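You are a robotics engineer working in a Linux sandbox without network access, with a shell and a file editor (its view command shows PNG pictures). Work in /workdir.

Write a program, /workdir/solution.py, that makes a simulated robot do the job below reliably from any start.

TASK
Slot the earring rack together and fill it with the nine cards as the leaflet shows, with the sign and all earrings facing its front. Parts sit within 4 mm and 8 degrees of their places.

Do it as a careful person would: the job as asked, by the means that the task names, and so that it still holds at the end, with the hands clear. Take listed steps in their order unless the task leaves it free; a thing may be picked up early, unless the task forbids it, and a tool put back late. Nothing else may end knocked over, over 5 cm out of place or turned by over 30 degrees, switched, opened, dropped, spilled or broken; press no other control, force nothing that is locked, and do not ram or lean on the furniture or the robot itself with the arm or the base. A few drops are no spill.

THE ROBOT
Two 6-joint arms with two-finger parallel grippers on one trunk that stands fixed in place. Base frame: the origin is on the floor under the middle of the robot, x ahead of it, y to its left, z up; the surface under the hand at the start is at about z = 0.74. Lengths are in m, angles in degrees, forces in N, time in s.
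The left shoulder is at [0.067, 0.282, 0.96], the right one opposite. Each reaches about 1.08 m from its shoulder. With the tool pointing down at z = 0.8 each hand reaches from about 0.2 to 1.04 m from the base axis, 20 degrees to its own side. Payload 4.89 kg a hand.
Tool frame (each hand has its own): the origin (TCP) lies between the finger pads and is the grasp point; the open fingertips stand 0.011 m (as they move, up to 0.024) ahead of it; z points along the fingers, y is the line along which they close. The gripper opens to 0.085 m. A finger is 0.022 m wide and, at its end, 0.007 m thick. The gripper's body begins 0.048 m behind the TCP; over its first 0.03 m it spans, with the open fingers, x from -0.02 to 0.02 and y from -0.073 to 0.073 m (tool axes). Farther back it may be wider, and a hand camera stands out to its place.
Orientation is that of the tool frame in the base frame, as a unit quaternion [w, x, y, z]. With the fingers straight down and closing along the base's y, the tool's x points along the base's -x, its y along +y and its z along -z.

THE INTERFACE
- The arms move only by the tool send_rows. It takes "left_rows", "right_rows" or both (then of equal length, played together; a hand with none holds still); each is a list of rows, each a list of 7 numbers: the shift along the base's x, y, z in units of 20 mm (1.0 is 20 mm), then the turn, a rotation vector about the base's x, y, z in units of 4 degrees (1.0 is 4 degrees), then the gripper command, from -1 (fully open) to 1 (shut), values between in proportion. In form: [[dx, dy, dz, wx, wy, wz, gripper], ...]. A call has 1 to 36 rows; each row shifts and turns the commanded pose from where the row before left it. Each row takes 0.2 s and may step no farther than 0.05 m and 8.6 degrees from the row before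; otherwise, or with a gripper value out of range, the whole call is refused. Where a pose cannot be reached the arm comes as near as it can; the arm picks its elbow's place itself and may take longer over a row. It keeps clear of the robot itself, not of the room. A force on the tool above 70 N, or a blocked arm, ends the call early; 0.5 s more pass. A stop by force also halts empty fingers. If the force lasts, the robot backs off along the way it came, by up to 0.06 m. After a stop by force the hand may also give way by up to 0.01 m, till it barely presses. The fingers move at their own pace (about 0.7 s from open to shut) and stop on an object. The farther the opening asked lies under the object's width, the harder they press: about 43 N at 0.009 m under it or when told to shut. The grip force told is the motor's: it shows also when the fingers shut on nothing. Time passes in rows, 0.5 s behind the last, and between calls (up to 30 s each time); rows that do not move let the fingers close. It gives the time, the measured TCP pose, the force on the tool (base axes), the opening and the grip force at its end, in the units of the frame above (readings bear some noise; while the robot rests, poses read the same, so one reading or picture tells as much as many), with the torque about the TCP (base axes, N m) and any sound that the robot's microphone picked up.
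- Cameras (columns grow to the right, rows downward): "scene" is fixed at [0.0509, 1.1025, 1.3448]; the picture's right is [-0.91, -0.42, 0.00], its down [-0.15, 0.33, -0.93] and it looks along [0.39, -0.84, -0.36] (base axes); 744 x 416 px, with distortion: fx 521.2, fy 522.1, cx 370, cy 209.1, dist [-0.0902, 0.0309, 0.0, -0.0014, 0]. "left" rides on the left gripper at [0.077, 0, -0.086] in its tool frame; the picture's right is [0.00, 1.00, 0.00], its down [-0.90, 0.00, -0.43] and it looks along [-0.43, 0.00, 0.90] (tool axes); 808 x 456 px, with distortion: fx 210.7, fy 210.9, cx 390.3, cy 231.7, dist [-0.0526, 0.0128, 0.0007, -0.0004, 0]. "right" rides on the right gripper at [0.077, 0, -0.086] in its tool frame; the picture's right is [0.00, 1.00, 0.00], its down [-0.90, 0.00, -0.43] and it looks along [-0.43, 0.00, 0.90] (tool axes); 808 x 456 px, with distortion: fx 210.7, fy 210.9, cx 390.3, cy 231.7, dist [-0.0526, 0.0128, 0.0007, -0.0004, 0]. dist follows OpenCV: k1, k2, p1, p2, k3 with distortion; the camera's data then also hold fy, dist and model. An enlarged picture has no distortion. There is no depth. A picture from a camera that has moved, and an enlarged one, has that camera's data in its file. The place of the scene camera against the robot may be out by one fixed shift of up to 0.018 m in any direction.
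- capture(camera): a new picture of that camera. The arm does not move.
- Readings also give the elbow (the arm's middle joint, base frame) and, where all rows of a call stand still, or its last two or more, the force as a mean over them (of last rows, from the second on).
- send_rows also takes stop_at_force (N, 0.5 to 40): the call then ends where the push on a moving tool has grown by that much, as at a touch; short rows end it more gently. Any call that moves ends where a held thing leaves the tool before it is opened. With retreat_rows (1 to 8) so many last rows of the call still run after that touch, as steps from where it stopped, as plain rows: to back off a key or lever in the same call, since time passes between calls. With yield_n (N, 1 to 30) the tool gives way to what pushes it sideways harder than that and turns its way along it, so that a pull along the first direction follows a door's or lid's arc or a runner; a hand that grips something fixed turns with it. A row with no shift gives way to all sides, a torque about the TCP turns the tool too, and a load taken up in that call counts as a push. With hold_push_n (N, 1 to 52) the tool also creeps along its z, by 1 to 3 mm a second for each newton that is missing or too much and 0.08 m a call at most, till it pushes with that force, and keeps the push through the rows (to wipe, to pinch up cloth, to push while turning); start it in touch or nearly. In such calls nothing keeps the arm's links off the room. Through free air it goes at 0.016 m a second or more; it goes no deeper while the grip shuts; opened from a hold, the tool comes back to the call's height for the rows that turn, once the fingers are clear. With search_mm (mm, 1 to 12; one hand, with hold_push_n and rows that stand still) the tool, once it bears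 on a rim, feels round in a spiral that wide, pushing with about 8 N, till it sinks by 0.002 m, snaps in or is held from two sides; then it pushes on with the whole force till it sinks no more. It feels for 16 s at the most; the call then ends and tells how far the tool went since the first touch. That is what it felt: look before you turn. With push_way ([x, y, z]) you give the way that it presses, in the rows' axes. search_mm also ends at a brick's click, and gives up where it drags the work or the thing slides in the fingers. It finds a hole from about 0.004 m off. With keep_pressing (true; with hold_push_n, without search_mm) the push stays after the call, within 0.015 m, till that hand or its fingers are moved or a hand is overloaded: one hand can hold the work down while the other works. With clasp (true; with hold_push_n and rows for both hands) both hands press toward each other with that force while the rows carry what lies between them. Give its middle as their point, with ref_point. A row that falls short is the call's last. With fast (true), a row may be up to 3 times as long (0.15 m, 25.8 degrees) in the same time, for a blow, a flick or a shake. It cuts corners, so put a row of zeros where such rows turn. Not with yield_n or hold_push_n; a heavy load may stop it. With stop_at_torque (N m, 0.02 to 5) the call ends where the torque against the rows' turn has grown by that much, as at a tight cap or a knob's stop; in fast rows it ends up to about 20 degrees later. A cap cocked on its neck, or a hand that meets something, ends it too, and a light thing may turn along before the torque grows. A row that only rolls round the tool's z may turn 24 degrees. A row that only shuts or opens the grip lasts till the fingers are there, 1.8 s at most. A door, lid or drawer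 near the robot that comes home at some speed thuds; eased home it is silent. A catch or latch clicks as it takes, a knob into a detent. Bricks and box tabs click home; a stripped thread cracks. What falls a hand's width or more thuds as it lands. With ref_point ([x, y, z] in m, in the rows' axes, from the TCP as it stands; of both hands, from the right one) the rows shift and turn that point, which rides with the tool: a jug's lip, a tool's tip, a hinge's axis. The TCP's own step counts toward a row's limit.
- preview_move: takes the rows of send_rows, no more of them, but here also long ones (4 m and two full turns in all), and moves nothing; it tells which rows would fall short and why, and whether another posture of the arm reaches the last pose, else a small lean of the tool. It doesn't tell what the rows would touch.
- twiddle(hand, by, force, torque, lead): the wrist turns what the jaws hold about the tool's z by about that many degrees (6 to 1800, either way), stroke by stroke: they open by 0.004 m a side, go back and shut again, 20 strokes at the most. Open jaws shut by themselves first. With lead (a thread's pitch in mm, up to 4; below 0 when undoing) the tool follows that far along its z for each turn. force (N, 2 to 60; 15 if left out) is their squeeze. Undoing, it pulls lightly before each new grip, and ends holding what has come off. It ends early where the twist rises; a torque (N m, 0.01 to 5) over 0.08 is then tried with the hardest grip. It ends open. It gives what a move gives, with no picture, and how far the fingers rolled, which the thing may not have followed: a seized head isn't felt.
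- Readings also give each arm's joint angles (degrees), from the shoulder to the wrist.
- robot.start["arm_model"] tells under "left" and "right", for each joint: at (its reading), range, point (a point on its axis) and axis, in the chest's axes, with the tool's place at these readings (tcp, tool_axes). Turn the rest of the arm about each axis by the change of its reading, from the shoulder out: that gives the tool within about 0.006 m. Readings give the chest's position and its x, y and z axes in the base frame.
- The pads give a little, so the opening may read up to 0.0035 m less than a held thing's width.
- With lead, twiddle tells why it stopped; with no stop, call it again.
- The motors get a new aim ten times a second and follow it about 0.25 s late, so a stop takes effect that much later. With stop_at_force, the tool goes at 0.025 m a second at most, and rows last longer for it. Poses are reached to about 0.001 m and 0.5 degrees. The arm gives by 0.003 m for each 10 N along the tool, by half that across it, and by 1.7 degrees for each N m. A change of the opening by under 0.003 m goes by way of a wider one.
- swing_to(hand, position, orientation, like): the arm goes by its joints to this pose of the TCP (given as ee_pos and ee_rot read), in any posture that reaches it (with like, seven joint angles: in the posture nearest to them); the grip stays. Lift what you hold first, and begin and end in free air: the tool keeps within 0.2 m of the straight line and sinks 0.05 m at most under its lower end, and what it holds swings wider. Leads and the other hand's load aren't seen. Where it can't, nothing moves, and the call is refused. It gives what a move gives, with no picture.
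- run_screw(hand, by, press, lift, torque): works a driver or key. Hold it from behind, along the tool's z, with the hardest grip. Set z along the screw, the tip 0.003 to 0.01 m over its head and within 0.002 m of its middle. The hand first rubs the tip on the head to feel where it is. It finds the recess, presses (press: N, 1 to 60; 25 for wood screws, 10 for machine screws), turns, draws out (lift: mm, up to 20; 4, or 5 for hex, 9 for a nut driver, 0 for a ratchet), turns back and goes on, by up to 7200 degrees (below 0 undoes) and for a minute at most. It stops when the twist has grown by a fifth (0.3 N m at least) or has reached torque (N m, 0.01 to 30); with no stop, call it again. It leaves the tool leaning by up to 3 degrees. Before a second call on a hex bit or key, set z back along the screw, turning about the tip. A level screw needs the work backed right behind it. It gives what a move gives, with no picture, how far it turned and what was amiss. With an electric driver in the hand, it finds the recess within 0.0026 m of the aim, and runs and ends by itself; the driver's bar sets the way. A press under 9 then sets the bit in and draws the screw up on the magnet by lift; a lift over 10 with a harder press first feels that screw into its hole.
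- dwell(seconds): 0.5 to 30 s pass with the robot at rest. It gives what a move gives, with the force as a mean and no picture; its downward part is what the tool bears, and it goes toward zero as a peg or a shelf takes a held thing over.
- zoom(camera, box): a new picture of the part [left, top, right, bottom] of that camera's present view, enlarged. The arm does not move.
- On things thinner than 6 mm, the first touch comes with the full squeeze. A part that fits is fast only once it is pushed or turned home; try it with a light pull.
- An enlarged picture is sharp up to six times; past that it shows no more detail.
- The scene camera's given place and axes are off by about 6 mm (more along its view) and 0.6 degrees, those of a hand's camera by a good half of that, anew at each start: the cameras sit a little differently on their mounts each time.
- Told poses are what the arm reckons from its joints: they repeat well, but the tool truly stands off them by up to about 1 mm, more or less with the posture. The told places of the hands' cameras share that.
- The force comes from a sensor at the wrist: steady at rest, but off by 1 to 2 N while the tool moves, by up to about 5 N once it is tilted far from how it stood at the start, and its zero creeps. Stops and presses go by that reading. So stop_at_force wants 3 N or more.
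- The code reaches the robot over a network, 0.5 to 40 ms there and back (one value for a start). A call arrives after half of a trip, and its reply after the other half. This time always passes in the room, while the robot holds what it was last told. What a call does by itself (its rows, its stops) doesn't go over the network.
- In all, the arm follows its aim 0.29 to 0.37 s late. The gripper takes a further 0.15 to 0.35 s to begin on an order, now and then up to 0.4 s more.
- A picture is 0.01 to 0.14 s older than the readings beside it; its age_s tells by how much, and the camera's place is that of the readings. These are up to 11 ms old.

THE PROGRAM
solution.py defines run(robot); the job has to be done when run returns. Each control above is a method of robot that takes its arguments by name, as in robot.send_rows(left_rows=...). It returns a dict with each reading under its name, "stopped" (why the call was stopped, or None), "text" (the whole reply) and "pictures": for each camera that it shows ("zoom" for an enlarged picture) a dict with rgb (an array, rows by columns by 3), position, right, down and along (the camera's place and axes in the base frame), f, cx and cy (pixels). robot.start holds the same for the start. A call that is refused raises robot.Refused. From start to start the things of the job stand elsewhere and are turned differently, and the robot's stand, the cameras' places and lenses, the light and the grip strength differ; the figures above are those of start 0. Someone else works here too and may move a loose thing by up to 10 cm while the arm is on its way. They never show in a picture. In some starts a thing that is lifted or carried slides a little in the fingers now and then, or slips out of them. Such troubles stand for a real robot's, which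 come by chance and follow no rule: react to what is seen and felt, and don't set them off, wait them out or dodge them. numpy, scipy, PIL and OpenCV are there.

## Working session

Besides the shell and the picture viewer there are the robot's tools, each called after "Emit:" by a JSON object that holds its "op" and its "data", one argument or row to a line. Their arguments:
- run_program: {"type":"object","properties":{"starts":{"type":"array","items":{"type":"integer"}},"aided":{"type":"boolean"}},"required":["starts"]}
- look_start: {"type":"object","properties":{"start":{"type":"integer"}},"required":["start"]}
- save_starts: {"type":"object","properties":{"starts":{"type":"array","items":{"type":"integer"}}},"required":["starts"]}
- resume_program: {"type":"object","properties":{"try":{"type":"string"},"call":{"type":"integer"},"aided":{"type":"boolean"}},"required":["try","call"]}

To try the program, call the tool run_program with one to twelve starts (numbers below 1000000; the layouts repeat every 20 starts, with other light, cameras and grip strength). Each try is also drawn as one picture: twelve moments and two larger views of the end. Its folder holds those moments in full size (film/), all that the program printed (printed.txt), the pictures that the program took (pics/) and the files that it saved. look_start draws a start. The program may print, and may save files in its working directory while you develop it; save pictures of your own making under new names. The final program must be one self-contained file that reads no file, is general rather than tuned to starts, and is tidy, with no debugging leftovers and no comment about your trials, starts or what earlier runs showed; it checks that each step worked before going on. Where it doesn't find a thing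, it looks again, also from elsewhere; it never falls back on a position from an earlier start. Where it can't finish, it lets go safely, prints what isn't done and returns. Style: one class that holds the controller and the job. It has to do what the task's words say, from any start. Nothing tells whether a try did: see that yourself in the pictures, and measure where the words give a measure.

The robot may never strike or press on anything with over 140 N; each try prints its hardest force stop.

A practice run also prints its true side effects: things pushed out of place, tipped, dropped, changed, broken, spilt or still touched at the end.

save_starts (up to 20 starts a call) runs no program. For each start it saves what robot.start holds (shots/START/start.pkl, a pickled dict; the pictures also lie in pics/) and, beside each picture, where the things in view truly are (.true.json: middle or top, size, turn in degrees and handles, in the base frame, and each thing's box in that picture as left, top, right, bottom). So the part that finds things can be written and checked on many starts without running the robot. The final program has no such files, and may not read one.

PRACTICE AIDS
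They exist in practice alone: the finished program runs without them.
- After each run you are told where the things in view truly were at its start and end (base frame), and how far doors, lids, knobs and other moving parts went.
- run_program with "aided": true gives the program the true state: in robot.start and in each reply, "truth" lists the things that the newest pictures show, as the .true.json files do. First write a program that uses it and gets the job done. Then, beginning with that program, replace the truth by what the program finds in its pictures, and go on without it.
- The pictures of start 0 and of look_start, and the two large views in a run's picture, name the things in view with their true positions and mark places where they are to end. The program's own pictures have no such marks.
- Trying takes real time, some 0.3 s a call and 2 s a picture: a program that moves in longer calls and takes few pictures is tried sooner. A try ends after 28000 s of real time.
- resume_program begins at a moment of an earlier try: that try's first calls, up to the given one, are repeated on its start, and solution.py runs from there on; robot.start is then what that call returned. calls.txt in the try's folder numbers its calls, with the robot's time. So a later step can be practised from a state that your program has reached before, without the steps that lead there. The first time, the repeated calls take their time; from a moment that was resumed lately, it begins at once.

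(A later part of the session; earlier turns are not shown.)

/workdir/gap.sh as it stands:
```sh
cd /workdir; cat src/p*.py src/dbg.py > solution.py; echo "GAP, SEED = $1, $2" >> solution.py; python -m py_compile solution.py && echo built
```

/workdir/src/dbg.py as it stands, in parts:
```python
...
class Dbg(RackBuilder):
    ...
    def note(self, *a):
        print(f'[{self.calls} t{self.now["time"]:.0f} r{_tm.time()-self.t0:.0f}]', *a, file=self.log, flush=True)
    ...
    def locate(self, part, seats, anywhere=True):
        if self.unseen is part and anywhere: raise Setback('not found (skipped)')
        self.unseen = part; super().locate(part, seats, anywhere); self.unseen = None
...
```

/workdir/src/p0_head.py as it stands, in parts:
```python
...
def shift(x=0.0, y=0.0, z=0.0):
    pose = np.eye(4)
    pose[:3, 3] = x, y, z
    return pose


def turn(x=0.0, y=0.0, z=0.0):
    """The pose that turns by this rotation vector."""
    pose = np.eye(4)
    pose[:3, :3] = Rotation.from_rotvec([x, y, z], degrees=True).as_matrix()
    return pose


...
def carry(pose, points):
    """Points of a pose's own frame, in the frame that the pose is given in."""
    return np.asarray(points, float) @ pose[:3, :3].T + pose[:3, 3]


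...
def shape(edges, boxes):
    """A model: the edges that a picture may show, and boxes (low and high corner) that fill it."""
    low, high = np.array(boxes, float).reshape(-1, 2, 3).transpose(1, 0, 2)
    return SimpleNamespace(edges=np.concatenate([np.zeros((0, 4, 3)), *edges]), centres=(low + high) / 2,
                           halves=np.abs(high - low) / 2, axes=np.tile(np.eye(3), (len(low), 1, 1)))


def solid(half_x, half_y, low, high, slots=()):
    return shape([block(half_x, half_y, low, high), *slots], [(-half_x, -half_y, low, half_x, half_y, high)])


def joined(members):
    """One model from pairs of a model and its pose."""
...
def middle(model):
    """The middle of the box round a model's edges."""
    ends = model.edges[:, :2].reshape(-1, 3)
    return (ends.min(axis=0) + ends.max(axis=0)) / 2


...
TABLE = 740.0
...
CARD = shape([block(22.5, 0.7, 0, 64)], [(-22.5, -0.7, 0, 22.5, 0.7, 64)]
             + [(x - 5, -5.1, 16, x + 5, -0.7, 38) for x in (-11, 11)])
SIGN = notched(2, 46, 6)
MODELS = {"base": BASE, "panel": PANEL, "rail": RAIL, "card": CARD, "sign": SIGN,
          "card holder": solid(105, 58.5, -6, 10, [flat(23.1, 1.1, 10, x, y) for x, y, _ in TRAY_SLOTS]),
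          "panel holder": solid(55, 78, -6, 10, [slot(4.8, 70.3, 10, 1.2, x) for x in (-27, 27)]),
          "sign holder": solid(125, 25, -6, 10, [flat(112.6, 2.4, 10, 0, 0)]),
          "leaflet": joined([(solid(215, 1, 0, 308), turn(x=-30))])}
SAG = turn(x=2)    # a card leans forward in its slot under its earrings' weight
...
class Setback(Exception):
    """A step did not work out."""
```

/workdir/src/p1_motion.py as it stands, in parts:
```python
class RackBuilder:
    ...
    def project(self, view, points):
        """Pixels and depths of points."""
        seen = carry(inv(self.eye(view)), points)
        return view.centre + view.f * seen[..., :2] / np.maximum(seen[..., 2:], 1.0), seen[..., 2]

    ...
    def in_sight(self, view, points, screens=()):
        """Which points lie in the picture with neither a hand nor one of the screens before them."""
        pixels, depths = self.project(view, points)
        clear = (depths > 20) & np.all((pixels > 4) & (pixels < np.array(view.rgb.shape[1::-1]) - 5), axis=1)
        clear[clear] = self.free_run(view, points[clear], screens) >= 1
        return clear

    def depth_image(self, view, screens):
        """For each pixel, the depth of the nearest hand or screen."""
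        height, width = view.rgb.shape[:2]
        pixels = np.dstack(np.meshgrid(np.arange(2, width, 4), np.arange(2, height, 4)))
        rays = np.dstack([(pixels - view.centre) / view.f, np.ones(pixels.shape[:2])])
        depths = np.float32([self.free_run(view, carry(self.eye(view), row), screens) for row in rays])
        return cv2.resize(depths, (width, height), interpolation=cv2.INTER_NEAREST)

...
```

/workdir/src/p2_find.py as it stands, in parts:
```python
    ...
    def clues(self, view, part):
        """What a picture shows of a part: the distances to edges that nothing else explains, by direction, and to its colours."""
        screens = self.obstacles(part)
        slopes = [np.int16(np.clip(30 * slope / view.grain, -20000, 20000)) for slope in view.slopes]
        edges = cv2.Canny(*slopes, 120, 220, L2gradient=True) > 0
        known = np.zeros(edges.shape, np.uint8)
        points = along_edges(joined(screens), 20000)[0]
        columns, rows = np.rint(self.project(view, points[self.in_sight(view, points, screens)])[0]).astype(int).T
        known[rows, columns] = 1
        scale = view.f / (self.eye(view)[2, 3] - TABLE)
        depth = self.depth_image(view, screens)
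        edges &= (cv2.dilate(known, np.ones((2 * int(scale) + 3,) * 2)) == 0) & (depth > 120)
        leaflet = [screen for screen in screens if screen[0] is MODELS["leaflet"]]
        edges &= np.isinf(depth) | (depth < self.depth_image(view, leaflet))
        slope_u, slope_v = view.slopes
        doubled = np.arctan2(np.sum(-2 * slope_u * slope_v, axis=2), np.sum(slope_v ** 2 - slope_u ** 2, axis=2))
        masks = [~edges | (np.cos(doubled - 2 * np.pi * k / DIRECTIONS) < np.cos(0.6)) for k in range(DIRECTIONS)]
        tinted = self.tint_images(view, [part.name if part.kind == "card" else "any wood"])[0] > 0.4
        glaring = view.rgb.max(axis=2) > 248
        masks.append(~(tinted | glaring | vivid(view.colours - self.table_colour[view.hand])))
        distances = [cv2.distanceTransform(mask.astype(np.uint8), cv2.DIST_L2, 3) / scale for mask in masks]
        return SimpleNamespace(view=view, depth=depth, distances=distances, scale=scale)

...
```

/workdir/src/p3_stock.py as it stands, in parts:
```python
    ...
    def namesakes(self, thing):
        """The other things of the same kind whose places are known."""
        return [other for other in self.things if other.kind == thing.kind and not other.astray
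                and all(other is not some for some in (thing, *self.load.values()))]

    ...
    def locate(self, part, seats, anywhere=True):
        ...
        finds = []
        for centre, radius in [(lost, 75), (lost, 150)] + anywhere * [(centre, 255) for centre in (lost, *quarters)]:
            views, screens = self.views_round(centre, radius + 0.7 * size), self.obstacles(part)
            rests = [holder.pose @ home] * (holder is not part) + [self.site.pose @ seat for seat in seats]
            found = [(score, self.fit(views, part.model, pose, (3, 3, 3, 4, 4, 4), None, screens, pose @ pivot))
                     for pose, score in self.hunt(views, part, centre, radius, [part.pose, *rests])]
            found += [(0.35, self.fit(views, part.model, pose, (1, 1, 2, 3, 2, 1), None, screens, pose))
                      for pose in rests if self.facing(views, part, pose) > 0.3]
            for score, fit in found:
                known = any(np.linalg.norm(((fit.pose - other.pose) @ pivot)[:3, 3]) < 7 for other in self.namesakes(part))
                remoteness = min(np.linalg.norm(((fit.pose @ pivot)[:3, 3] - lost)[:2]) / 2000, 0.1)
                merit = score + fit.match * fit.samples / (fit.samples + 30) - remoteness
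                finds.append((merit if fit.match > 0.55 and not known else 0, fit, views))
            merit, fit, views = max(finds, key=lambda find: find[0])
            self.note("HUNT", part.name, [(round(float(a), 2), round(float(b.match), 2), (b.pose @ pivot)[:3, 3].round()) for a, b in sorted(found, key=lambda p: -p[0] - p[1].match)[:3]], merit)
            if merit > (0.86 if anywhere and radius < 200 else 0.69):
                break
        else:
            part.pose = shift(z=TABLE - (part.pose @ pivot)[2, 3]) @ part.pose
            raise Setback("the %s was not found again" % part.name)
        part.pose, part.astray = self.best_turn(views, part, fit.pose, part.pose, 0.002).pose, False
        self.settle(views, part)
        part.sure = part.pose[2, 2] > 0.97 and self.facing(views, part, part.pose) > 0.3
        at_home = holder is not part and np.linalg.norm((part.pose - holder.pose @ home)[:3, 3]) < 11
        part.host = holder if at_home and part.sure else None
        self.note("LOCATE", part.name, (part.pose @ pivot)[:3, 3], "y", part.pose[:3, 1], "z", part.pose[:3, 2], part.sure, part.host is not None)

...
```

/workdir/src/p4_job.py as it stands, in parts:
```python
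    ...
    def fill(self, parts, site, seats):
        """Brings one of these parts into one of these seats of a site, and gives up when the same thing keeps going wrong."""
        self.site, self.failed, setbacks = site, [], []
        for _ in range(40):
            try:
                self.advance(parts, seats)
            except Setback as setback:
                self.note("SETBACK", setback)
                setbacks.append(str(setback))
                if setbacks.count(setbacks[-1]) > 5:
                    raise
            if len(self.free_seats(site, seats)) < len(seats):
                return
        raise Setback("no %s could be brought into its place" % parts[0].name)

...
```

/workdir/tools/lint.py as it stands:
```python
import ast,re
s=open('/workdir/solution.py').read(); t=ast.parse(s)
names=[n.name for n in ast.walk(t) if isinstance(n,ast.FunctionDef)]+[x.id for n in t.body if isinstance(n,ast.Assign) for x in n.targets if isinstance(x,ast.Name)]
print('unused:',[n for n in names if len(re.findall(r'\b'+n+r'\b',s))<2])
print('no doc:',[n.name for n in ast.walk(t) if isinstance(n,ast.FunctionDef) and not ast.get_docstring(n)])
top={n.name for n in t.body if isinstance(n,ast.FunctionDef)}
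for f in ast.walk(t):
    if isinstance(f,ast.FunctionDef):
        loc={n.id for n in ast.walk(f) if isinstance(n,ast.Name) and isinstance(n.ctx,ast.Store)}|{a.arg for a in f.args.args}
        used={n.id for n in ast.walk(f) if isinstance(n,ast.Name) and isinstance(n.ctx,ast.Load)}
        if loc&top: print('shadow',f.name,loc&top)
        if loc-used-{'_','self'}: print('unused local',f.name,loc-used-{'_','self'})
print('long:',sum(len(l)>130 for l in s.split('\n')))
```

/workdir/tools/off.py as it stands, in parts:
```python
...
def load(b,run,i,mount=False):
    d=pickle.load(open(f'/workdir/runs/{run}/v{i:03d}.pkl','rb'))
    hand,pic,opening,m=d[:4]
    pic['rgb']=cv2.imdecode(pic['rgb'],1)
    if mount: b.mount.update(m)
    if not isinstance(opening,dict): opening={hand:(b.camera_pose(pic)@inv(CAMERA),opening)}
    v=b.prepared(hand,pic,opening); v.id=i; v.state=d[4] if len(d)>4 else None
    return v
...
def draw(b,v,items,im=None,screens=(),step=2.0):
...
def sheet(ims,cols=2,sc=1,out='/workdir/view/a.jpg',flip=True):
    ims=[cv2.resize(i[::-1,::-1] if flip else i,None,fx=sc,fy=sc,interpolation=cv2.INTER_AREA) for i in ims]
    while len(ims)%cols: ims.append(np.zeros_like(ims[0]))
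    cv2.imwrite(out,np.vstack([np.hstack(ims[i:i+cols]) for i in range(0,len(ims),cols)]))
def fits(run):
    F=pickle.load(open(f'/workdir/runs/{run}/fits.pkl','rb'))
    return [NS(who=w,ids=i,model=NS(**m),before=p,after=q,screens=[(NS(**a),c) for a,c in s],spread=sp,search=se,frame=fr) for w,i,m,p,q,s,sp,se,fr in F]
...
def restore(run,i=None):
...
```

```bash
cd /workdir; cat > tools/brief.sh <<'P'
awk '/FORCED/{f=1} f' runs/$1/log.txt | grep -v "  fit\|  play\|held \|VERIFY\|LOAD\|error\|TURNS\|File\|~~\|^  *[a-z^]\|TEXT\|FILL\|skipped\|pressed\|^$\|Traceback\|During" | sed 's/array(//g; s/ tip .*//; s/), (.*)\] / /; s/ t[0-9]* r[0-9]*//; s/\(\.[0-9][0-9]\)[0-9]*$/\1/; s/  */ /g' | cut -c1-125 | uniq -f1
P
for r in 523 528 534 539; do echo == $r; sh tools/brief.sh 037_start$r | head -64; done
```

```text
== 523
[181] FORCED DROP black card [-17.1 -33.58 112. ]
[183] TRUTH black earring card [687. -76. 796.] 87.0 48
[183] SETBACK the black card slipped out of the fingers
[195] HUNT black card [(0.22, 0.68, [684., -76., 792.]) 0.75
[205] HUNT black card [(0.16, 0.91, [ 800., -109., 741.]) 0.77
[216] HUNT black card [(0.21, 0.73, [738., 159., 788.]) 0.77
[216] LOCATE black card [ 799.86 -109.26 740.96] y [-0.07 -0. 1. ] z [1. 0.03 0.07] False False
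[216] SETBACK no hand gets at the black card
[216] GAVE UP black card no hand gets at the black card
[216] PICK black card [694.85 -31.39 782.19] left
[230] SEATED black card card holder [-72. 40. 0.]
[244] HUNT black card [(0.24, 0.79, [ 789., -117., 747.]) 0.87
[244] LOCATE black card [ 788.73 -117.86 745.1 ] y [-0. -0. 1.] z [-0.01 1. 0. ] False False
[244] SETBACK no hand gets at the black card
[244] GAVE UP black card no hand gets at the black card
[244] SETBACK no hand gets at the black card
[244] GAVE UP black card no hand gets at the black card
[244] SETBACK no hand gets at the black card
[244] GAVE UP black card no hand gets at the black card
<run_path>.Setback: no hand gets at the black card
<run_path>.Setback: the black card could not be got out from where it fell
== 528
[163] FORCED DROP black card [ 43.6 7.82 141.87]
[165] TRUTH black earring card [640. -35. 787.] 102.0 23
[165] SETBACK the black card slipped out of the fingers
[176] HUNT black card [(0.19, 0.7, [638., -37., 789.]) 0.72
[186] HUNT black card [(0.11, 0.77, [640., -36., 793.]) 0.72
[197] HUNT black card [(0.12, 0.77, [892., 89., 779.]) 0.72
[197] LOCATE black card [637.89 -36.68 788.9 ] y [-0.9 -0.19 0.39] z [0.38 0.08 0.92] False False
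[197] SETBACK no hand gets at the black card
[197] GAVE UP black card no hand gets at the black card
[197] PICK rail [630.36 -79.25 831.25] right
[202] SET_DOWN rail
[206] TRUTH slotted rail [401. 120. 752.] -78.0 0
[217] HUNT black card [(0.5, 0.86, [638., -36., 789.]))] 1.23
[217] LOCATE black card [638.02 -36.37 788.63] y [-0.89 -0.19 0.41] z [0.4 0.09 0.91] False False
[217] PICK rail [669.62 -70.58 801.9 ] right
[223] TRUTH black earring card [658. -31. 761.] 102.0 90
[223] SET_DOWN rail
[226] TRUTH slotted rail [ 441. -119. 752.] -78.0 0
[237] HUNT black card [(0.6, 0.92, [658., -32., 765.]))] 1.38
[237] LOCATE black card [657.63 -32.4 763.1 ] y [-0. 0. 1.] z [0.98 0.21 0. ] False False
[237] PICK black card [695.22 0.29 784.12] left
[252] SEATED black card card holder [ 0. -40. 0.]
[266] HUNT black card [(0.6, 0.85, [657., -32., 765.]))] 1.34
[266] LOCATE black card [657.46 -32.48 763.1 ] y [-0. 0. 1.] z [0.98 0.21 0. ] False False
[266] PICK rail [708.58 -62.25 771.59] right
[272] SET_DOWN rail
[276] TRUTH slotted rail [480. 81. 752.] 102.0 0
[287] HUNT black card [(0.66, 0.9, [658., -33., 764.]))] 1.43
[287] LOCATE black card [657.57 -32.52 763.1 ] y [-0. -0. 1.] z [0.98 0.21 0. ] False False
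[287] NUDGE right [702.89 -6.35 759.3 ] [-28.58 -16.5 0. ] z [ 0. -0. -1.] y [0.87 0.5 0. ]
[290] TRUTH black earring card [644. -43. 761.] 120.0 90
[301] HUNT black card [(0.61, 0.94, [643., -45., 765.]))] 1.42
[301] LOCATE black card [642.9 -44.25 763.1 ] y [-0. -0. 1.] z [0.87 0.5 0. ] False False
[301] SETBACK the black card lies where no hand gets hold of it
[301] NUDGE right [692.34 -49.91 762.7 ] [-133.3 -35.72 0. ] z [-0.3 -0.08 -0.95] y [-0.26 0.97 -0. ]
[304] TRUTH black earring card [586. -58. 767.] 152.0 92
[305] TRUTH black earring card [583. -56. 761.] 151.0 90
[316] HUNT black card [(0.56, 0.92, [583., -57., 765.]))] 1.34
[316] LOCATE black card [583.12 -56.52 763.1 ] y [0. 0. 1.] z [ 0.49 0.87 -0. ] False False
[316] SETBACK the black card lies where no hand gets hold of it
[316] TIP_UP right -1 [567.48 -84.43 763.1 ]
[325] TIPPED 0.675 [ 1.05 -0.8 -0.61 0.51 -1.23 1.85]
[328] TRUTH black earring card [587. -58. 771.] 152.0 90
[336] EXAMINE black card 0.93 [ 0.2 -0.29 1. 0.49 2.09 0.19]
[341] HANDOVER right 0.88 [-0.59 0.18 -0.28 -0.58 0.2 0.4 ] grasp [ -8. 0. 74. 0. 180. 0.] tools [[ 0.3 -0.51 -0.8 ]
 [471.96 31.5 886.26]] [-0.07 0.8 -0.59]
[354] SEATED black card card holder [72. 0. 0.]
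[355] TRUTH black earring card [606. 148. 779.] 66.0 2
[357] PICK rail [ 439.7 -121.1 737.96] right
[370] SEATED rail base [ 0. -48. 25.]
[373] PICK rail [480.23 79.96 740.85] left
[388] SEATED rail base [ 0. -8. 55.]
[391] PICK rail [400.84 118.54 740.85] left
[405] SEATED rail base [ 0. 32. 85.]
[408] PICK black card [594.93 229.85 747.87] left
[423] SEATED black card base [ 64. -48. 37.]
[426] PICK black card [602.41 148.32 746.75] left
[440] SEATED black card base [ 0. -48. 37.]
[441] TRUTH black earring card [713. -60. 815.] 102.0 0
Exception: TEST DONE
== 534
[159] FORCED DROP black card [-24.19 -33.58 112. ]
[161] TRUTH black earring card [565. -54. 790.] 156.0 4
[161] SETBACK the black card slipped out of the fingers
[172] HUNT black card [(0.1, 0.67, [564., -54., 781.]) 0.61
[182] HUNT black card [(0.07, 0.85, [564., -55., 780.]) 0.61
[192] HUNT black card [(0.24, 0.49, [ 308., -172., 744.]) 0.61
[203] HUNT black card [(0.24, 0.6, [231., 129., 826.]) 0.61
[214] HUNT black card [(0.2, 0.36, [ 308., -259., 738.]) 0.61
[225] HUNT black card [(0.26, 0.63, [1019., -78., 766.]) 0.61
[234] HUNT black card [(0.17, 0.9, [ 846., -219., 794.]) 0.73
[234] LOCATE black card [ 846.33 -218.85 794. ] y [-0.86 -0.05 -0.51] z [ 0.09 -0.99 -0.06] False False
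[234] PICK black card [ 843.38 -187.05 796.03] right
[241] SETBACK the black card could not be taken
[252] HUNT black card [(0.17, 0.53, [ 852., -251., 789.]) 0
[262] HUNT black card [(0.15, 0.6, [ 853., -263., 787.]) 0.62
[272] HUNT black card [(0.2, 0.85, [ 853., -240., 789.]) 0.83
[272] LOCATE black card [ 853.36 -240.11 788.61] y [-0.9 -0.02 -0.43] z [ 0.01 1. -0.07] False False
[272] PICK black card [ 852.91 -272.03 790.8 ] right
[279] SETBACK the black card could not be taken
[290] HUNT black card [(0.17, 0.52, [ 852., -232., 789.]) 0
[300] HUNT black card [(0.14, 0.6, [ 854., -253., 788.]) 0.62
[310] HUNT black card [(0.18, 0.83, [ 854., -240., 787.]) 0.80
[310] LOCATE black card [ 854.36 -245.05 787.82] y [-0.91 -0.04 -0.42] z [ 0.07 -0.99 -0.07] False False
[310] PICK black card [ 852.04 -213.22 790.17] left
[316] SETBACK the black card could not be taken
[328] HUNT black card [(0.18, 0.5, [ 853., -249., 789.]) 0
[338] HUNT black card [(0.13, 0.59, [ 853., -237., 788.]) 0.61
[348] HUNT black card [(0.17, 0.86, [ 854., -240., 788.]) 0.79
[348] LOCATE black card [ 853.67 -234.72 788.22] y [-0.9 -0.03 -0.43] z [-0.01 1. -0.05] False False
[348] PICK black card [ 854.05 -266.68 789.75] left
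[354] SETBACK the black card could not be taken
[366] HUNT black card [(0.17, 0.54, [ 852., -234., 790.]) 0
[376] HUNT black card [(0.15, 0.59, [ 853., -246., 786.]) 0.63
[386] HUNT black card [(0.15, 0.87, [ 855., -235., 787.]) 0.81
[386] LOCATE black card [ 854.56 -234.66 786.84] y [-0.9 -0.04 -0.43] z [-0. 1. -0.08] False False
[386] NUDGE right [ 887.27 -243.43 798.84] [-133.3 35.72 0. ] z [-0. -0. -1.] y [ 0.97 -0.26 0. ]
[390] SETBACK no hand can look at the place
<run_path>.Setback: the black card could not be got out from where it fell
== 539
[192] FORCED DROP black card [-26.85 15.48 147.61]
[194] TRUTH black earring card [628. 52. 789.] -20.0 11
[194] SETBACK the black card slipped out of the fingers
[204] HUNT black card [(0.13, 0.81, [628., 54., 789.]) 0.74
[215] HUNT black card [(0.1, 0.83, [626., 49., 788.]) 0.74
[226] HUNT black card [(0.14, 0.61, [821., 241., 784.]) 0.74
[226] LOCATE black card [627.65 54.06 789.3 ] y [0.33 0.93 0.18] z [-0.06 -0.17 0.98] False False
[226] SETBACK no hand gets at the black card
[226] GAVE UP black card no hand gets at the black card
[226] PICK rail [659.91 63.44 830.05] left
[231] SET_DOWN rail
[234] TRUTH slotted rail [403. 81. 752.] 158.0 0
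[245] HUNT black card [(0.28, 0.86, [627., 54., 790.]))] 1.00
[245] LOCATE black card [627.5 53.62 790.13] y [0.33 0.92 0.2 ] z [-0.06 -0.19 0.98] False False
[245] PICK rail [644.66 26.65 800.76] left
[250] TRUTH black earring card [621. 34. 774.] -21.0 56
[250] SET_DOWN rail
[253] TRUTH slotted rail [401. -80. 752.] 157.0 0
[264] HUNT black card [(0.54, 0.93, [620., 35., 776.]) 1.34
[264] LOCATE black card [620.36 34.69 775.87] y [0.19 0.51 0.84] z [-0.29 -0.78 0.55] False False
[264] PICK black card [629.5 -10.42 782.84] left
[268] TRUTH black earring card [623. 40. 761.] -23.0 89
[279] SEATED black card card holder [-72. 40. 0.]
[294] HUNT black card [(0.53, 0.99, [622., 40., 764.]))] 1.39
[294] LOCATE black card [621.62 39.45 763.1 ] y [0. 0. 1.] z [-0.39 -0.92 0. ] False False
[294] PICK black card [570.15 14.17 782.83] left
[309] SEATED black card card holder [ 0. -40. 0.]
[324] HUNT black card [(0.59, 0.98, [622., 40., 764.]))] 1.43
[324] LOCATE black card [621.53 39.58 763.1 ] y [0. 0. 1.] z [-0.39 -0.92 0. ] False False
[324] PICK rail [629.25 -10.55 770.78] right
[330] SET_DOWN rail
[334] TRUTH slotted rail [ 402. -241. 752.] 158.0 0
[345] HUNT black card [(0.7, 1.0, [621., 40., 764.]))] 1.59
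[345] LOCATE black card [621.46 39.47 763.1 ] y [0. 0. 1.] z [-0.39 -0.92 0. ] False False
[345] NUDGE left [659. 77.01 759.3 ] [-23.33 -23.33 0. ] z [-0. 0. -1.] y [-0.71 -0.71 0. ]
[348] TRUTH black earring card [605. 27. 761.] -34.0 91
[359] HUNT black card [(0.57, 0.97, [604., 27., 764.]))] 1.40
[359] LOCATE black card [603.71 27.16 763.1 ] y [0. 0. 1.] z [-0.57 -0.82 0. ] False False
[359] SETBACK the black card lies where no hand gets hold of it
[359] NUDGE left [619.08 84.51 761.46] [ -35.72 -133.3 0. ] z [ 0.08 0.3 -0.95] y [0.25 0.92 0.31]
[363] TRUTH black earring card [587. -47. 749.] -19.0 110
[375] HUNT black card [(0.63, 0.92, [585., -48., 753.]))] 1.41
[375] LOCATE black card [584.96 -47.54 752.57] y [-0.13 -0.31 0.94] z [-0.3 -0.89 -0.34] False False
[375] SETBACK the black card lies where no hand gets hold of it
[375] NUDGE right [634.19 -44.48 759.3 ] [-98. 0. 0.] z [ 0. 0. -1.] y [-1. 0. 0.]
[378] TRUTH black earring card [579. -58. 748.] -3.0 104
[389] HUNT black card [(0.31, 0.86, [576., -59., 752.]) 0.98
[389] LOCATE black card [576.34 -59.34 752.2 ] y [-0.16 -0.27 0.95] z [-0. -0.96 -0.27] False False
[389] SETBACK the black card lies where no hand gets hold of it
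[389] NUDGE right [619.45 -70.89 741.8 ] [-133.3 35.72 0. ] z [-0. -0. -1.] y [ 0.97 -0.26 0. ]
[392] TRUTH black earring card [461. -27. 743.] -15.0 90
[403] HUNT black card [(0.74, 0.97, [459., -27., 746.]))] 1.58
[403] LOCATE black card [459.31 -26.85 745.1 ] y [0. 0. 1.] z [-0.26 -0.97 0. ] False False
[403] SETBACK the black card lies where no hand gets hold of it
[403] TIP_UP left -1 [467.51 4.08 745.1 ]
[408] TRUTH black earring card [459. -26. 752.] -15.0 90
[410] TIPPED 0.8607594936708861 [ 1.27 -0.75 0.08 -0.03 0.43 2.48]
[421] EXAMINE black card 0.89 [-0.65 0.6 0.03 0.32 0.28 0.11]
[425] HANDOVER left 0.83 [ 0.34 1. 0.33 -0.2 -0.35 -0.43] grasp [ -8. 0. 74. 0. 180. 0.] tools [[ -0.42 0.68 -0.6 ]
 [472.04 -0.3 865.69]] [ 0.01 -0.66 -0.75]
[441] SEATED black card card holder [72. 0. 0.]
Exception: TEST TIMEOUT
```

```bash
cd /workdir && grep -E "^\[(205|244) " runs/037_start523/log.txt | grep "fit locate\|fit <listcomp>" | head -2 | cut -c1-100; grep -E "^\[(195) " runs/037_start523/log.txt | grep "fit" | tail -1 | cut -c1-100; for c in 172 234 272; do grep -E "^\[$c " runs/037_start534/log.txt | grep "fit" | tail -1 | cut -c1-100; done; cat > /tmp/g2.py <<'P'
exec(open('/workdir/tools/off.py').read())
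ims=[]
for run,call,p in (('037_start523',205,(800,-109,741)),('037_start523',244,(789,-117,745)),('037_start534',272,(853,-240,788))):
    L=open(f'/workdir/runs/{run}/log.txt').read()
    i=int(re.findall(rf'^\[{call} .*fit .* v \[(\d+)',L,re.M)[-1])
    b,v=restore(run,i); F=[f for f in fits(run) if f.ids and f.ids[0]==i and len(f.model.centres)==3]
    f=min(F,key=lambda f:np.linalg.norm(carry(f.after,middle(CARD))-p))
    best=[]
    for k in f.ids:
        v=load(b,run,k,True); u=b.project(v,np.array([p],float))[0][0]
        if b.in_sight(v,np.array([p],float)+[0,0,3])[0]:
            im=draw(b,v,[(CARD,f.after)],step=5); im=cv2.copyMakeBorder(im,100,100,100,100,0)
            best.append(cv2.resize(im[int(u[1]):int(u[1])+200,int(u[0]):int(u[0])+200],None,fx=1.7,fy=1.7))
    ims+=(best+[np.zeros_like(best[0])]*4)[:4]
sheet(ims,4,1)
P
python3 /tmp/g2.py
```

```text
[205 t544 r766]   fit locate v [62, 63, 64] m0.65 moved [ 1.37 -0.12  1.95  0.12  1.03 -0.84]
[205 t544 r766]   fit locate v [62, 63, 64] m0.90 moved [ 0.65 -1.98 -0.51  0.95  1.36 -1.34]
[195 t506 r710]   fit locate v [57, 58, 59] m0.65 moved [-0.25  0.17  1.42  0.93  0.18 -0.07]
[172 t435 r607]   fit locate v [52, 53, 54] m0.53 moved [-0.14 -0.86 -0.28  1.44 -0.74  0.32]
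[234 t661 r926]   fit best_turn v [82, 83, 84] m0.89 moved [ 0.27 -0.04  0.14 -0.05  0.24 -0.2 ]
[272 t800 r1079]   fit best_turn v [97, 98, 99] m0.83 moved [-0.25  0.03  0.04  0.01 -0.17 -0.17]
```

View /workdir/view/a.jpg

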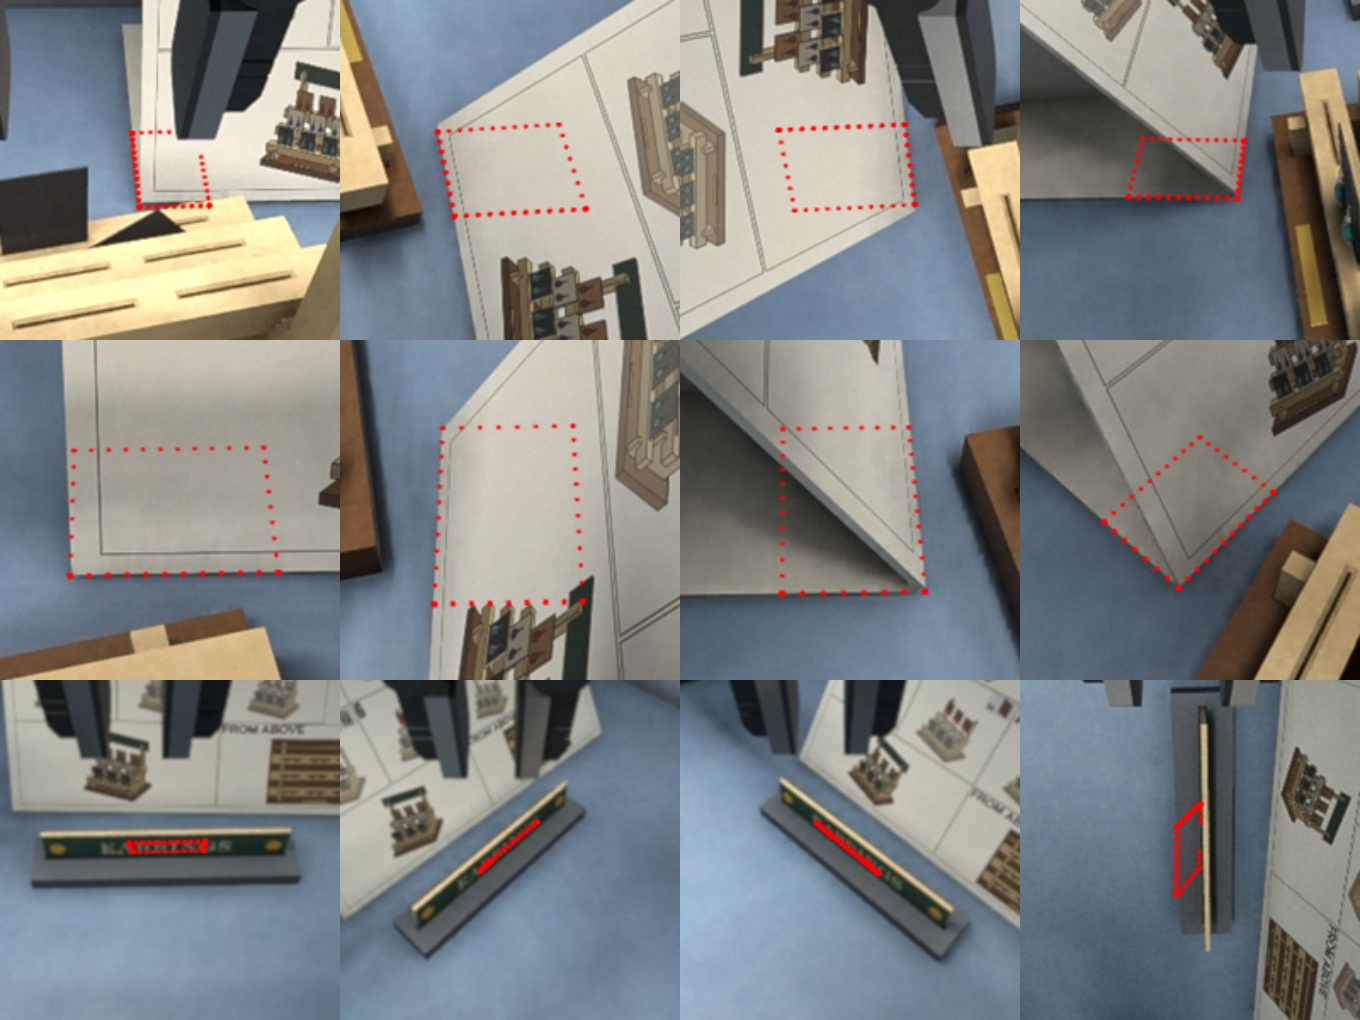

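```bash
cd /workdir && python3 - <<'P'
def sub(s,old,new):
    assert s.count(old)==1,(s.count(old),old)
    return s.replace(old,new)
s=open('src/p0_head.py').read()
s=sub(s,'"leaflet": joined([(solid(215, 1, 0, 308), turn(x=-30))])}','"leaflet": joined([(solid(215, 1, 0, 308), turn(x=-30)), (shape([], [(-219, 3, -1, 219, 158, 1)]), shift())])}')
s=sub(s,'''    """A step did not work out."""
''','''    """A step did not work out."""


class Loss(Setback):
    """A part has been looked for in vain."""
''')
open('src/p0_head.py','w').write(s)
s=open('src/p2_find.py').read()
s=sub(s,'''        leaflet = [screen for screen in screens if screen[0] is MODELS["leaflet"]]
        edges &= np.isinf(depth) | (depth < self.depth_image(view, leaflet))
''','''        printed = [(model, pose) for model, pose in screens if model is MODELS["leaflet"] or model is SIGN]
        edges &= np.isinf(depth) | (depth < self.depth_image(view, printed))
''')
open('src/p2_find.py','w').write(s)
s=open('src/p3_stock.py').read()
a=s.index('            for score, fit in found:'); b=s.index('        part.pose, part.astray = self.best_turn')
s=s[:a]+'''            for score, fit in found:
                known = any(np.linalg.norm(((fit.pose - other.pose) @ pivot)[:3, 3]) < 7 for other in self.namesakes(part))
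                distance = np.linalg.norm(((fit.pose @ pivot)[:3, 3] - lost)[:2])
                merit = score + fit.match * fit.samples / (fit.samples + 30) - np.clip((distance - 60) / 500, 0, 0.2)
                finds.append((merit if fit.match > 0.55 and not known else 0, distance, fit, views))
            merit, distance, fit, views = max(finds, key=lambda find: find[0])
            self.note("HUNT", part.name, [(round(float(a), 2), round(float(b.match), 2), (b.pose @ pivot)[:3, 3].round()) for a, b in sorted(found, key=lambda p: -p[0] - p[1].match)[:3]], merit)
            if merit > (0.88 if anywhere and radius < 200 else 0.7):
                break
        else:
            glimpsed = merit > 0.5 and distance < 60
            part.pose = fit.pose if glimpsed else shift(z=TABLE - (part.pose @ pivot)[2, 3]) @ part.pose
            raise Loss("the %s was not found again" % part.name)
'''+s[b:]
open('src/p3_stock.py','w').write(s)
s=open('src/p4_job.py').read()
s=sub(s,'if setbacks.count(setbacks[-1]) > 5:','if setbacks.count(setbacks[-1]) > (1 if isinstance(setback, Loss) else 5):')
open('src/p4_job.py','w').write(s)
s=open('src/dbg.py').read()
s=sub(s,"raise Setback('not found (skipped)')","raise Loss('the %s was not found again' % part.name)")
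open('src/dbg.py','w').write(s)
P
cat > tools/t_loc.py <<'P'
exec(open('/workdir/tools/off.py').read())
run,first,n=sys.argv[1],int(sys.argv[2]),int(sys.argv[3])
L=open(f'/workdir/runs/{run}/log.txt').read()
sets=[]
for f in fits(run):
    if len(f.ids)>2 and f.ids not in sets and f.ids[0]>=first and f.who in('locate','<listcomp>'): sets.append(f.ids)
b,v=restore(run,sets[0][0]); it=iter(sets[:n])
b.note=lambda *a:print('   ',*a) if a[0]!='TURNS' else 0
def vr(c,r):
    ids=next(it); return [load(b,run,i,True) for i in ids]
b.views_round=vr
part=next(t for t in b.things if t.astray); print(run,part.name,carry(part.pose,middle(part.model)))
try: b.locate(part,[])
except (StopIteration,Setback) as e: print('end',repr(e))
P
export OMP_NUM_THREADS=1; (python3 -u tools/t_loc.py 037_start523 57 3 > /tmp/o1 2>&1;python3 -u tools/t_loc.py 037_start528 1 3 >> /tmp/o1 2>&1 ) & (python3 -u tools/t_loc.py 037_start534 52 7 > /tmp/o2 2>&1); wait; cat /tmp/o1 /tmp/o2 | sed 's/array(//g; s/  */ /g' | cut -c1-190
```

```text
037_start523 black card [684.14 -50.06 889.26]
 HUNT black card [(0.21, 0.65, [684., -80., 781.])), (0.22, 0.63, [684., -67., 792.])), (0.21, 0.6, [684., -76., 794.]))] 0.7422141772508621
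 HUNT black card [(0.14, 0.69, [684., -80., 790.])), (0.14, 0.69, [684., -86., 784.])), (0.14, 0.65, [684., -78., 782.]))] 0.7422141772508621
 HUNT black card [(0.23, 0.77, [738., 158., 788.])), (0.19, 0.65, [735., 164., 780.])), (0.21, 0.62, [742., 159., 790.]))] 0.7422141772508621
 LOCATE black card [683.83 -66.57 792.37] y [-1. -0.02 0.02] z [ 0.02 -0.13 0.99] True False
037_start528 black card [645.3 -30.7 918.85]
 HUNT black card [(0.19, 0.85, [638., -37., 791.])), (0.11, 0.52, [634., -37., 784.])), (0.11, 0.46, [642., -36., 793.]))] 0.8265875984321941
 HUNT black card [(0.11, 0.66, [640., -36., 796.])), (0.1, 0.5, [636., -37., 774.])), (0.1, 0.49, [634., -38., 775.]))] 0.8265875984321941
 HUNT black card [(0.18, 0.78, [880., 83., 774.])), (0.2, 0.75, [892., 91., 775.])), (0.2, 0.75, [888., 88., 774.]))] 0.8265875984321941
 LOCATE black card [637.87 -36.68 789.08] y [-0.9 -0.2 0.39] z [0.39 0.08 0.92] False False
037_start534 black card [568.7 -44.3 890.91]
 HUNT black card [(0.13, 0.6, [564., -54., 792.])), (0.09, 0.61, [564., -54., 784.])), (0.1, 0.58, [564., -54., 778.]))] 0.6071734471409113
 HUNT black card [(0.07, 0.76, [564., -55., 780.])), (0.08, 0.65, [563., -56., 793.])), (0.07, 0.62, [630., -87., 785.]))] 0.6071734471409113
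 HUNT black card [(0.24, 0.48, [ 308., -171., 744.])), (0.23, 0.47, [ 308., -140., 741.])), (0.22, 0.43, [ 308., -232., 745.]))] 0.6071734471409113
 HUNT black card [(0.25, 0.58, [226., 136., 820.])), (0.22, 0.53, [271., 199., 881.])), (0.27, 0.46, [246., 120., 847.]))] 0.6071734471409113
 HUNT black card [(0.2, 0.35, [ 308., -236., 743.])), (0.2, 0.29, [ 309., -200., 745.])), (0.2, 0.25, [ 311., -205., 750.]))] 0.6071734471409113
 HUNT black card [(0.15, 0.69, [958., 241., 787.])), (0.14, 0.52, [970., 187., 786.])), (0.13, 0.51, [950., 192., 782.]))] 0.6071734471409113
 HUNT black card [(0.09, 0.38, [1028., -48., 859.])), (0.1, 0.17, [1046., -48., 843.])), (0.1, 0.16, [ 692., -550., 863.]))] 0.6071734471409113
end Loss('the black card was not found again')
```

```bash
cd /workdir && cat final.sh && sh final.sh && python3 tools/lint.py; wc solution.py src/*.py
```

```text
python3 - <<'P'
import glob,re
s=''.join(open(f).read().rstrip('\n')+'\n'+('\n\n' if 'p0' in f or 'p4' in f else '\n') for f in sorted(glob.glob('/workdir/src/p*.py')))
s=re.sub(r'(?m)^ *self\.note\(.*\n','',s)
s+='def run(robot):\n    RackBuilder(robot).run()\n'
compile(s,'solution.py','exec'); open('/workdir/solution.py','w').write(s); print('final', s.count('\n'), 'lines')
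P
final 1910 lines
unused: ['__init__']
no doc: ['shift', 'to_six', 'inv', 'unit', 'heading', 'grid', 'rectangle', 'solid', 'corners', 'run', '__init__', 'opening', 'go', 'set_jaws', 'travel', 'parking', 'park', 'camera_pose', 'group_model', 'shift_group', 'withdrawn', 'free_seats', 'at', 'attempt', 'base_at', 'residuals', 'roomy', 'distance']
long: 2
  1910  13986 113714 solution.py
   139    916   8460 src/dbg.py
   400   2991  20382 src/p0_head.py
   423   2978  25078 src/p1_motion.py
   193   1648  13533 src/p2_find.py
   266   1973  16360 src/p3_stock.py
   635   4488  39406 src/p4_job.py
  3966  28980 236933 total
```

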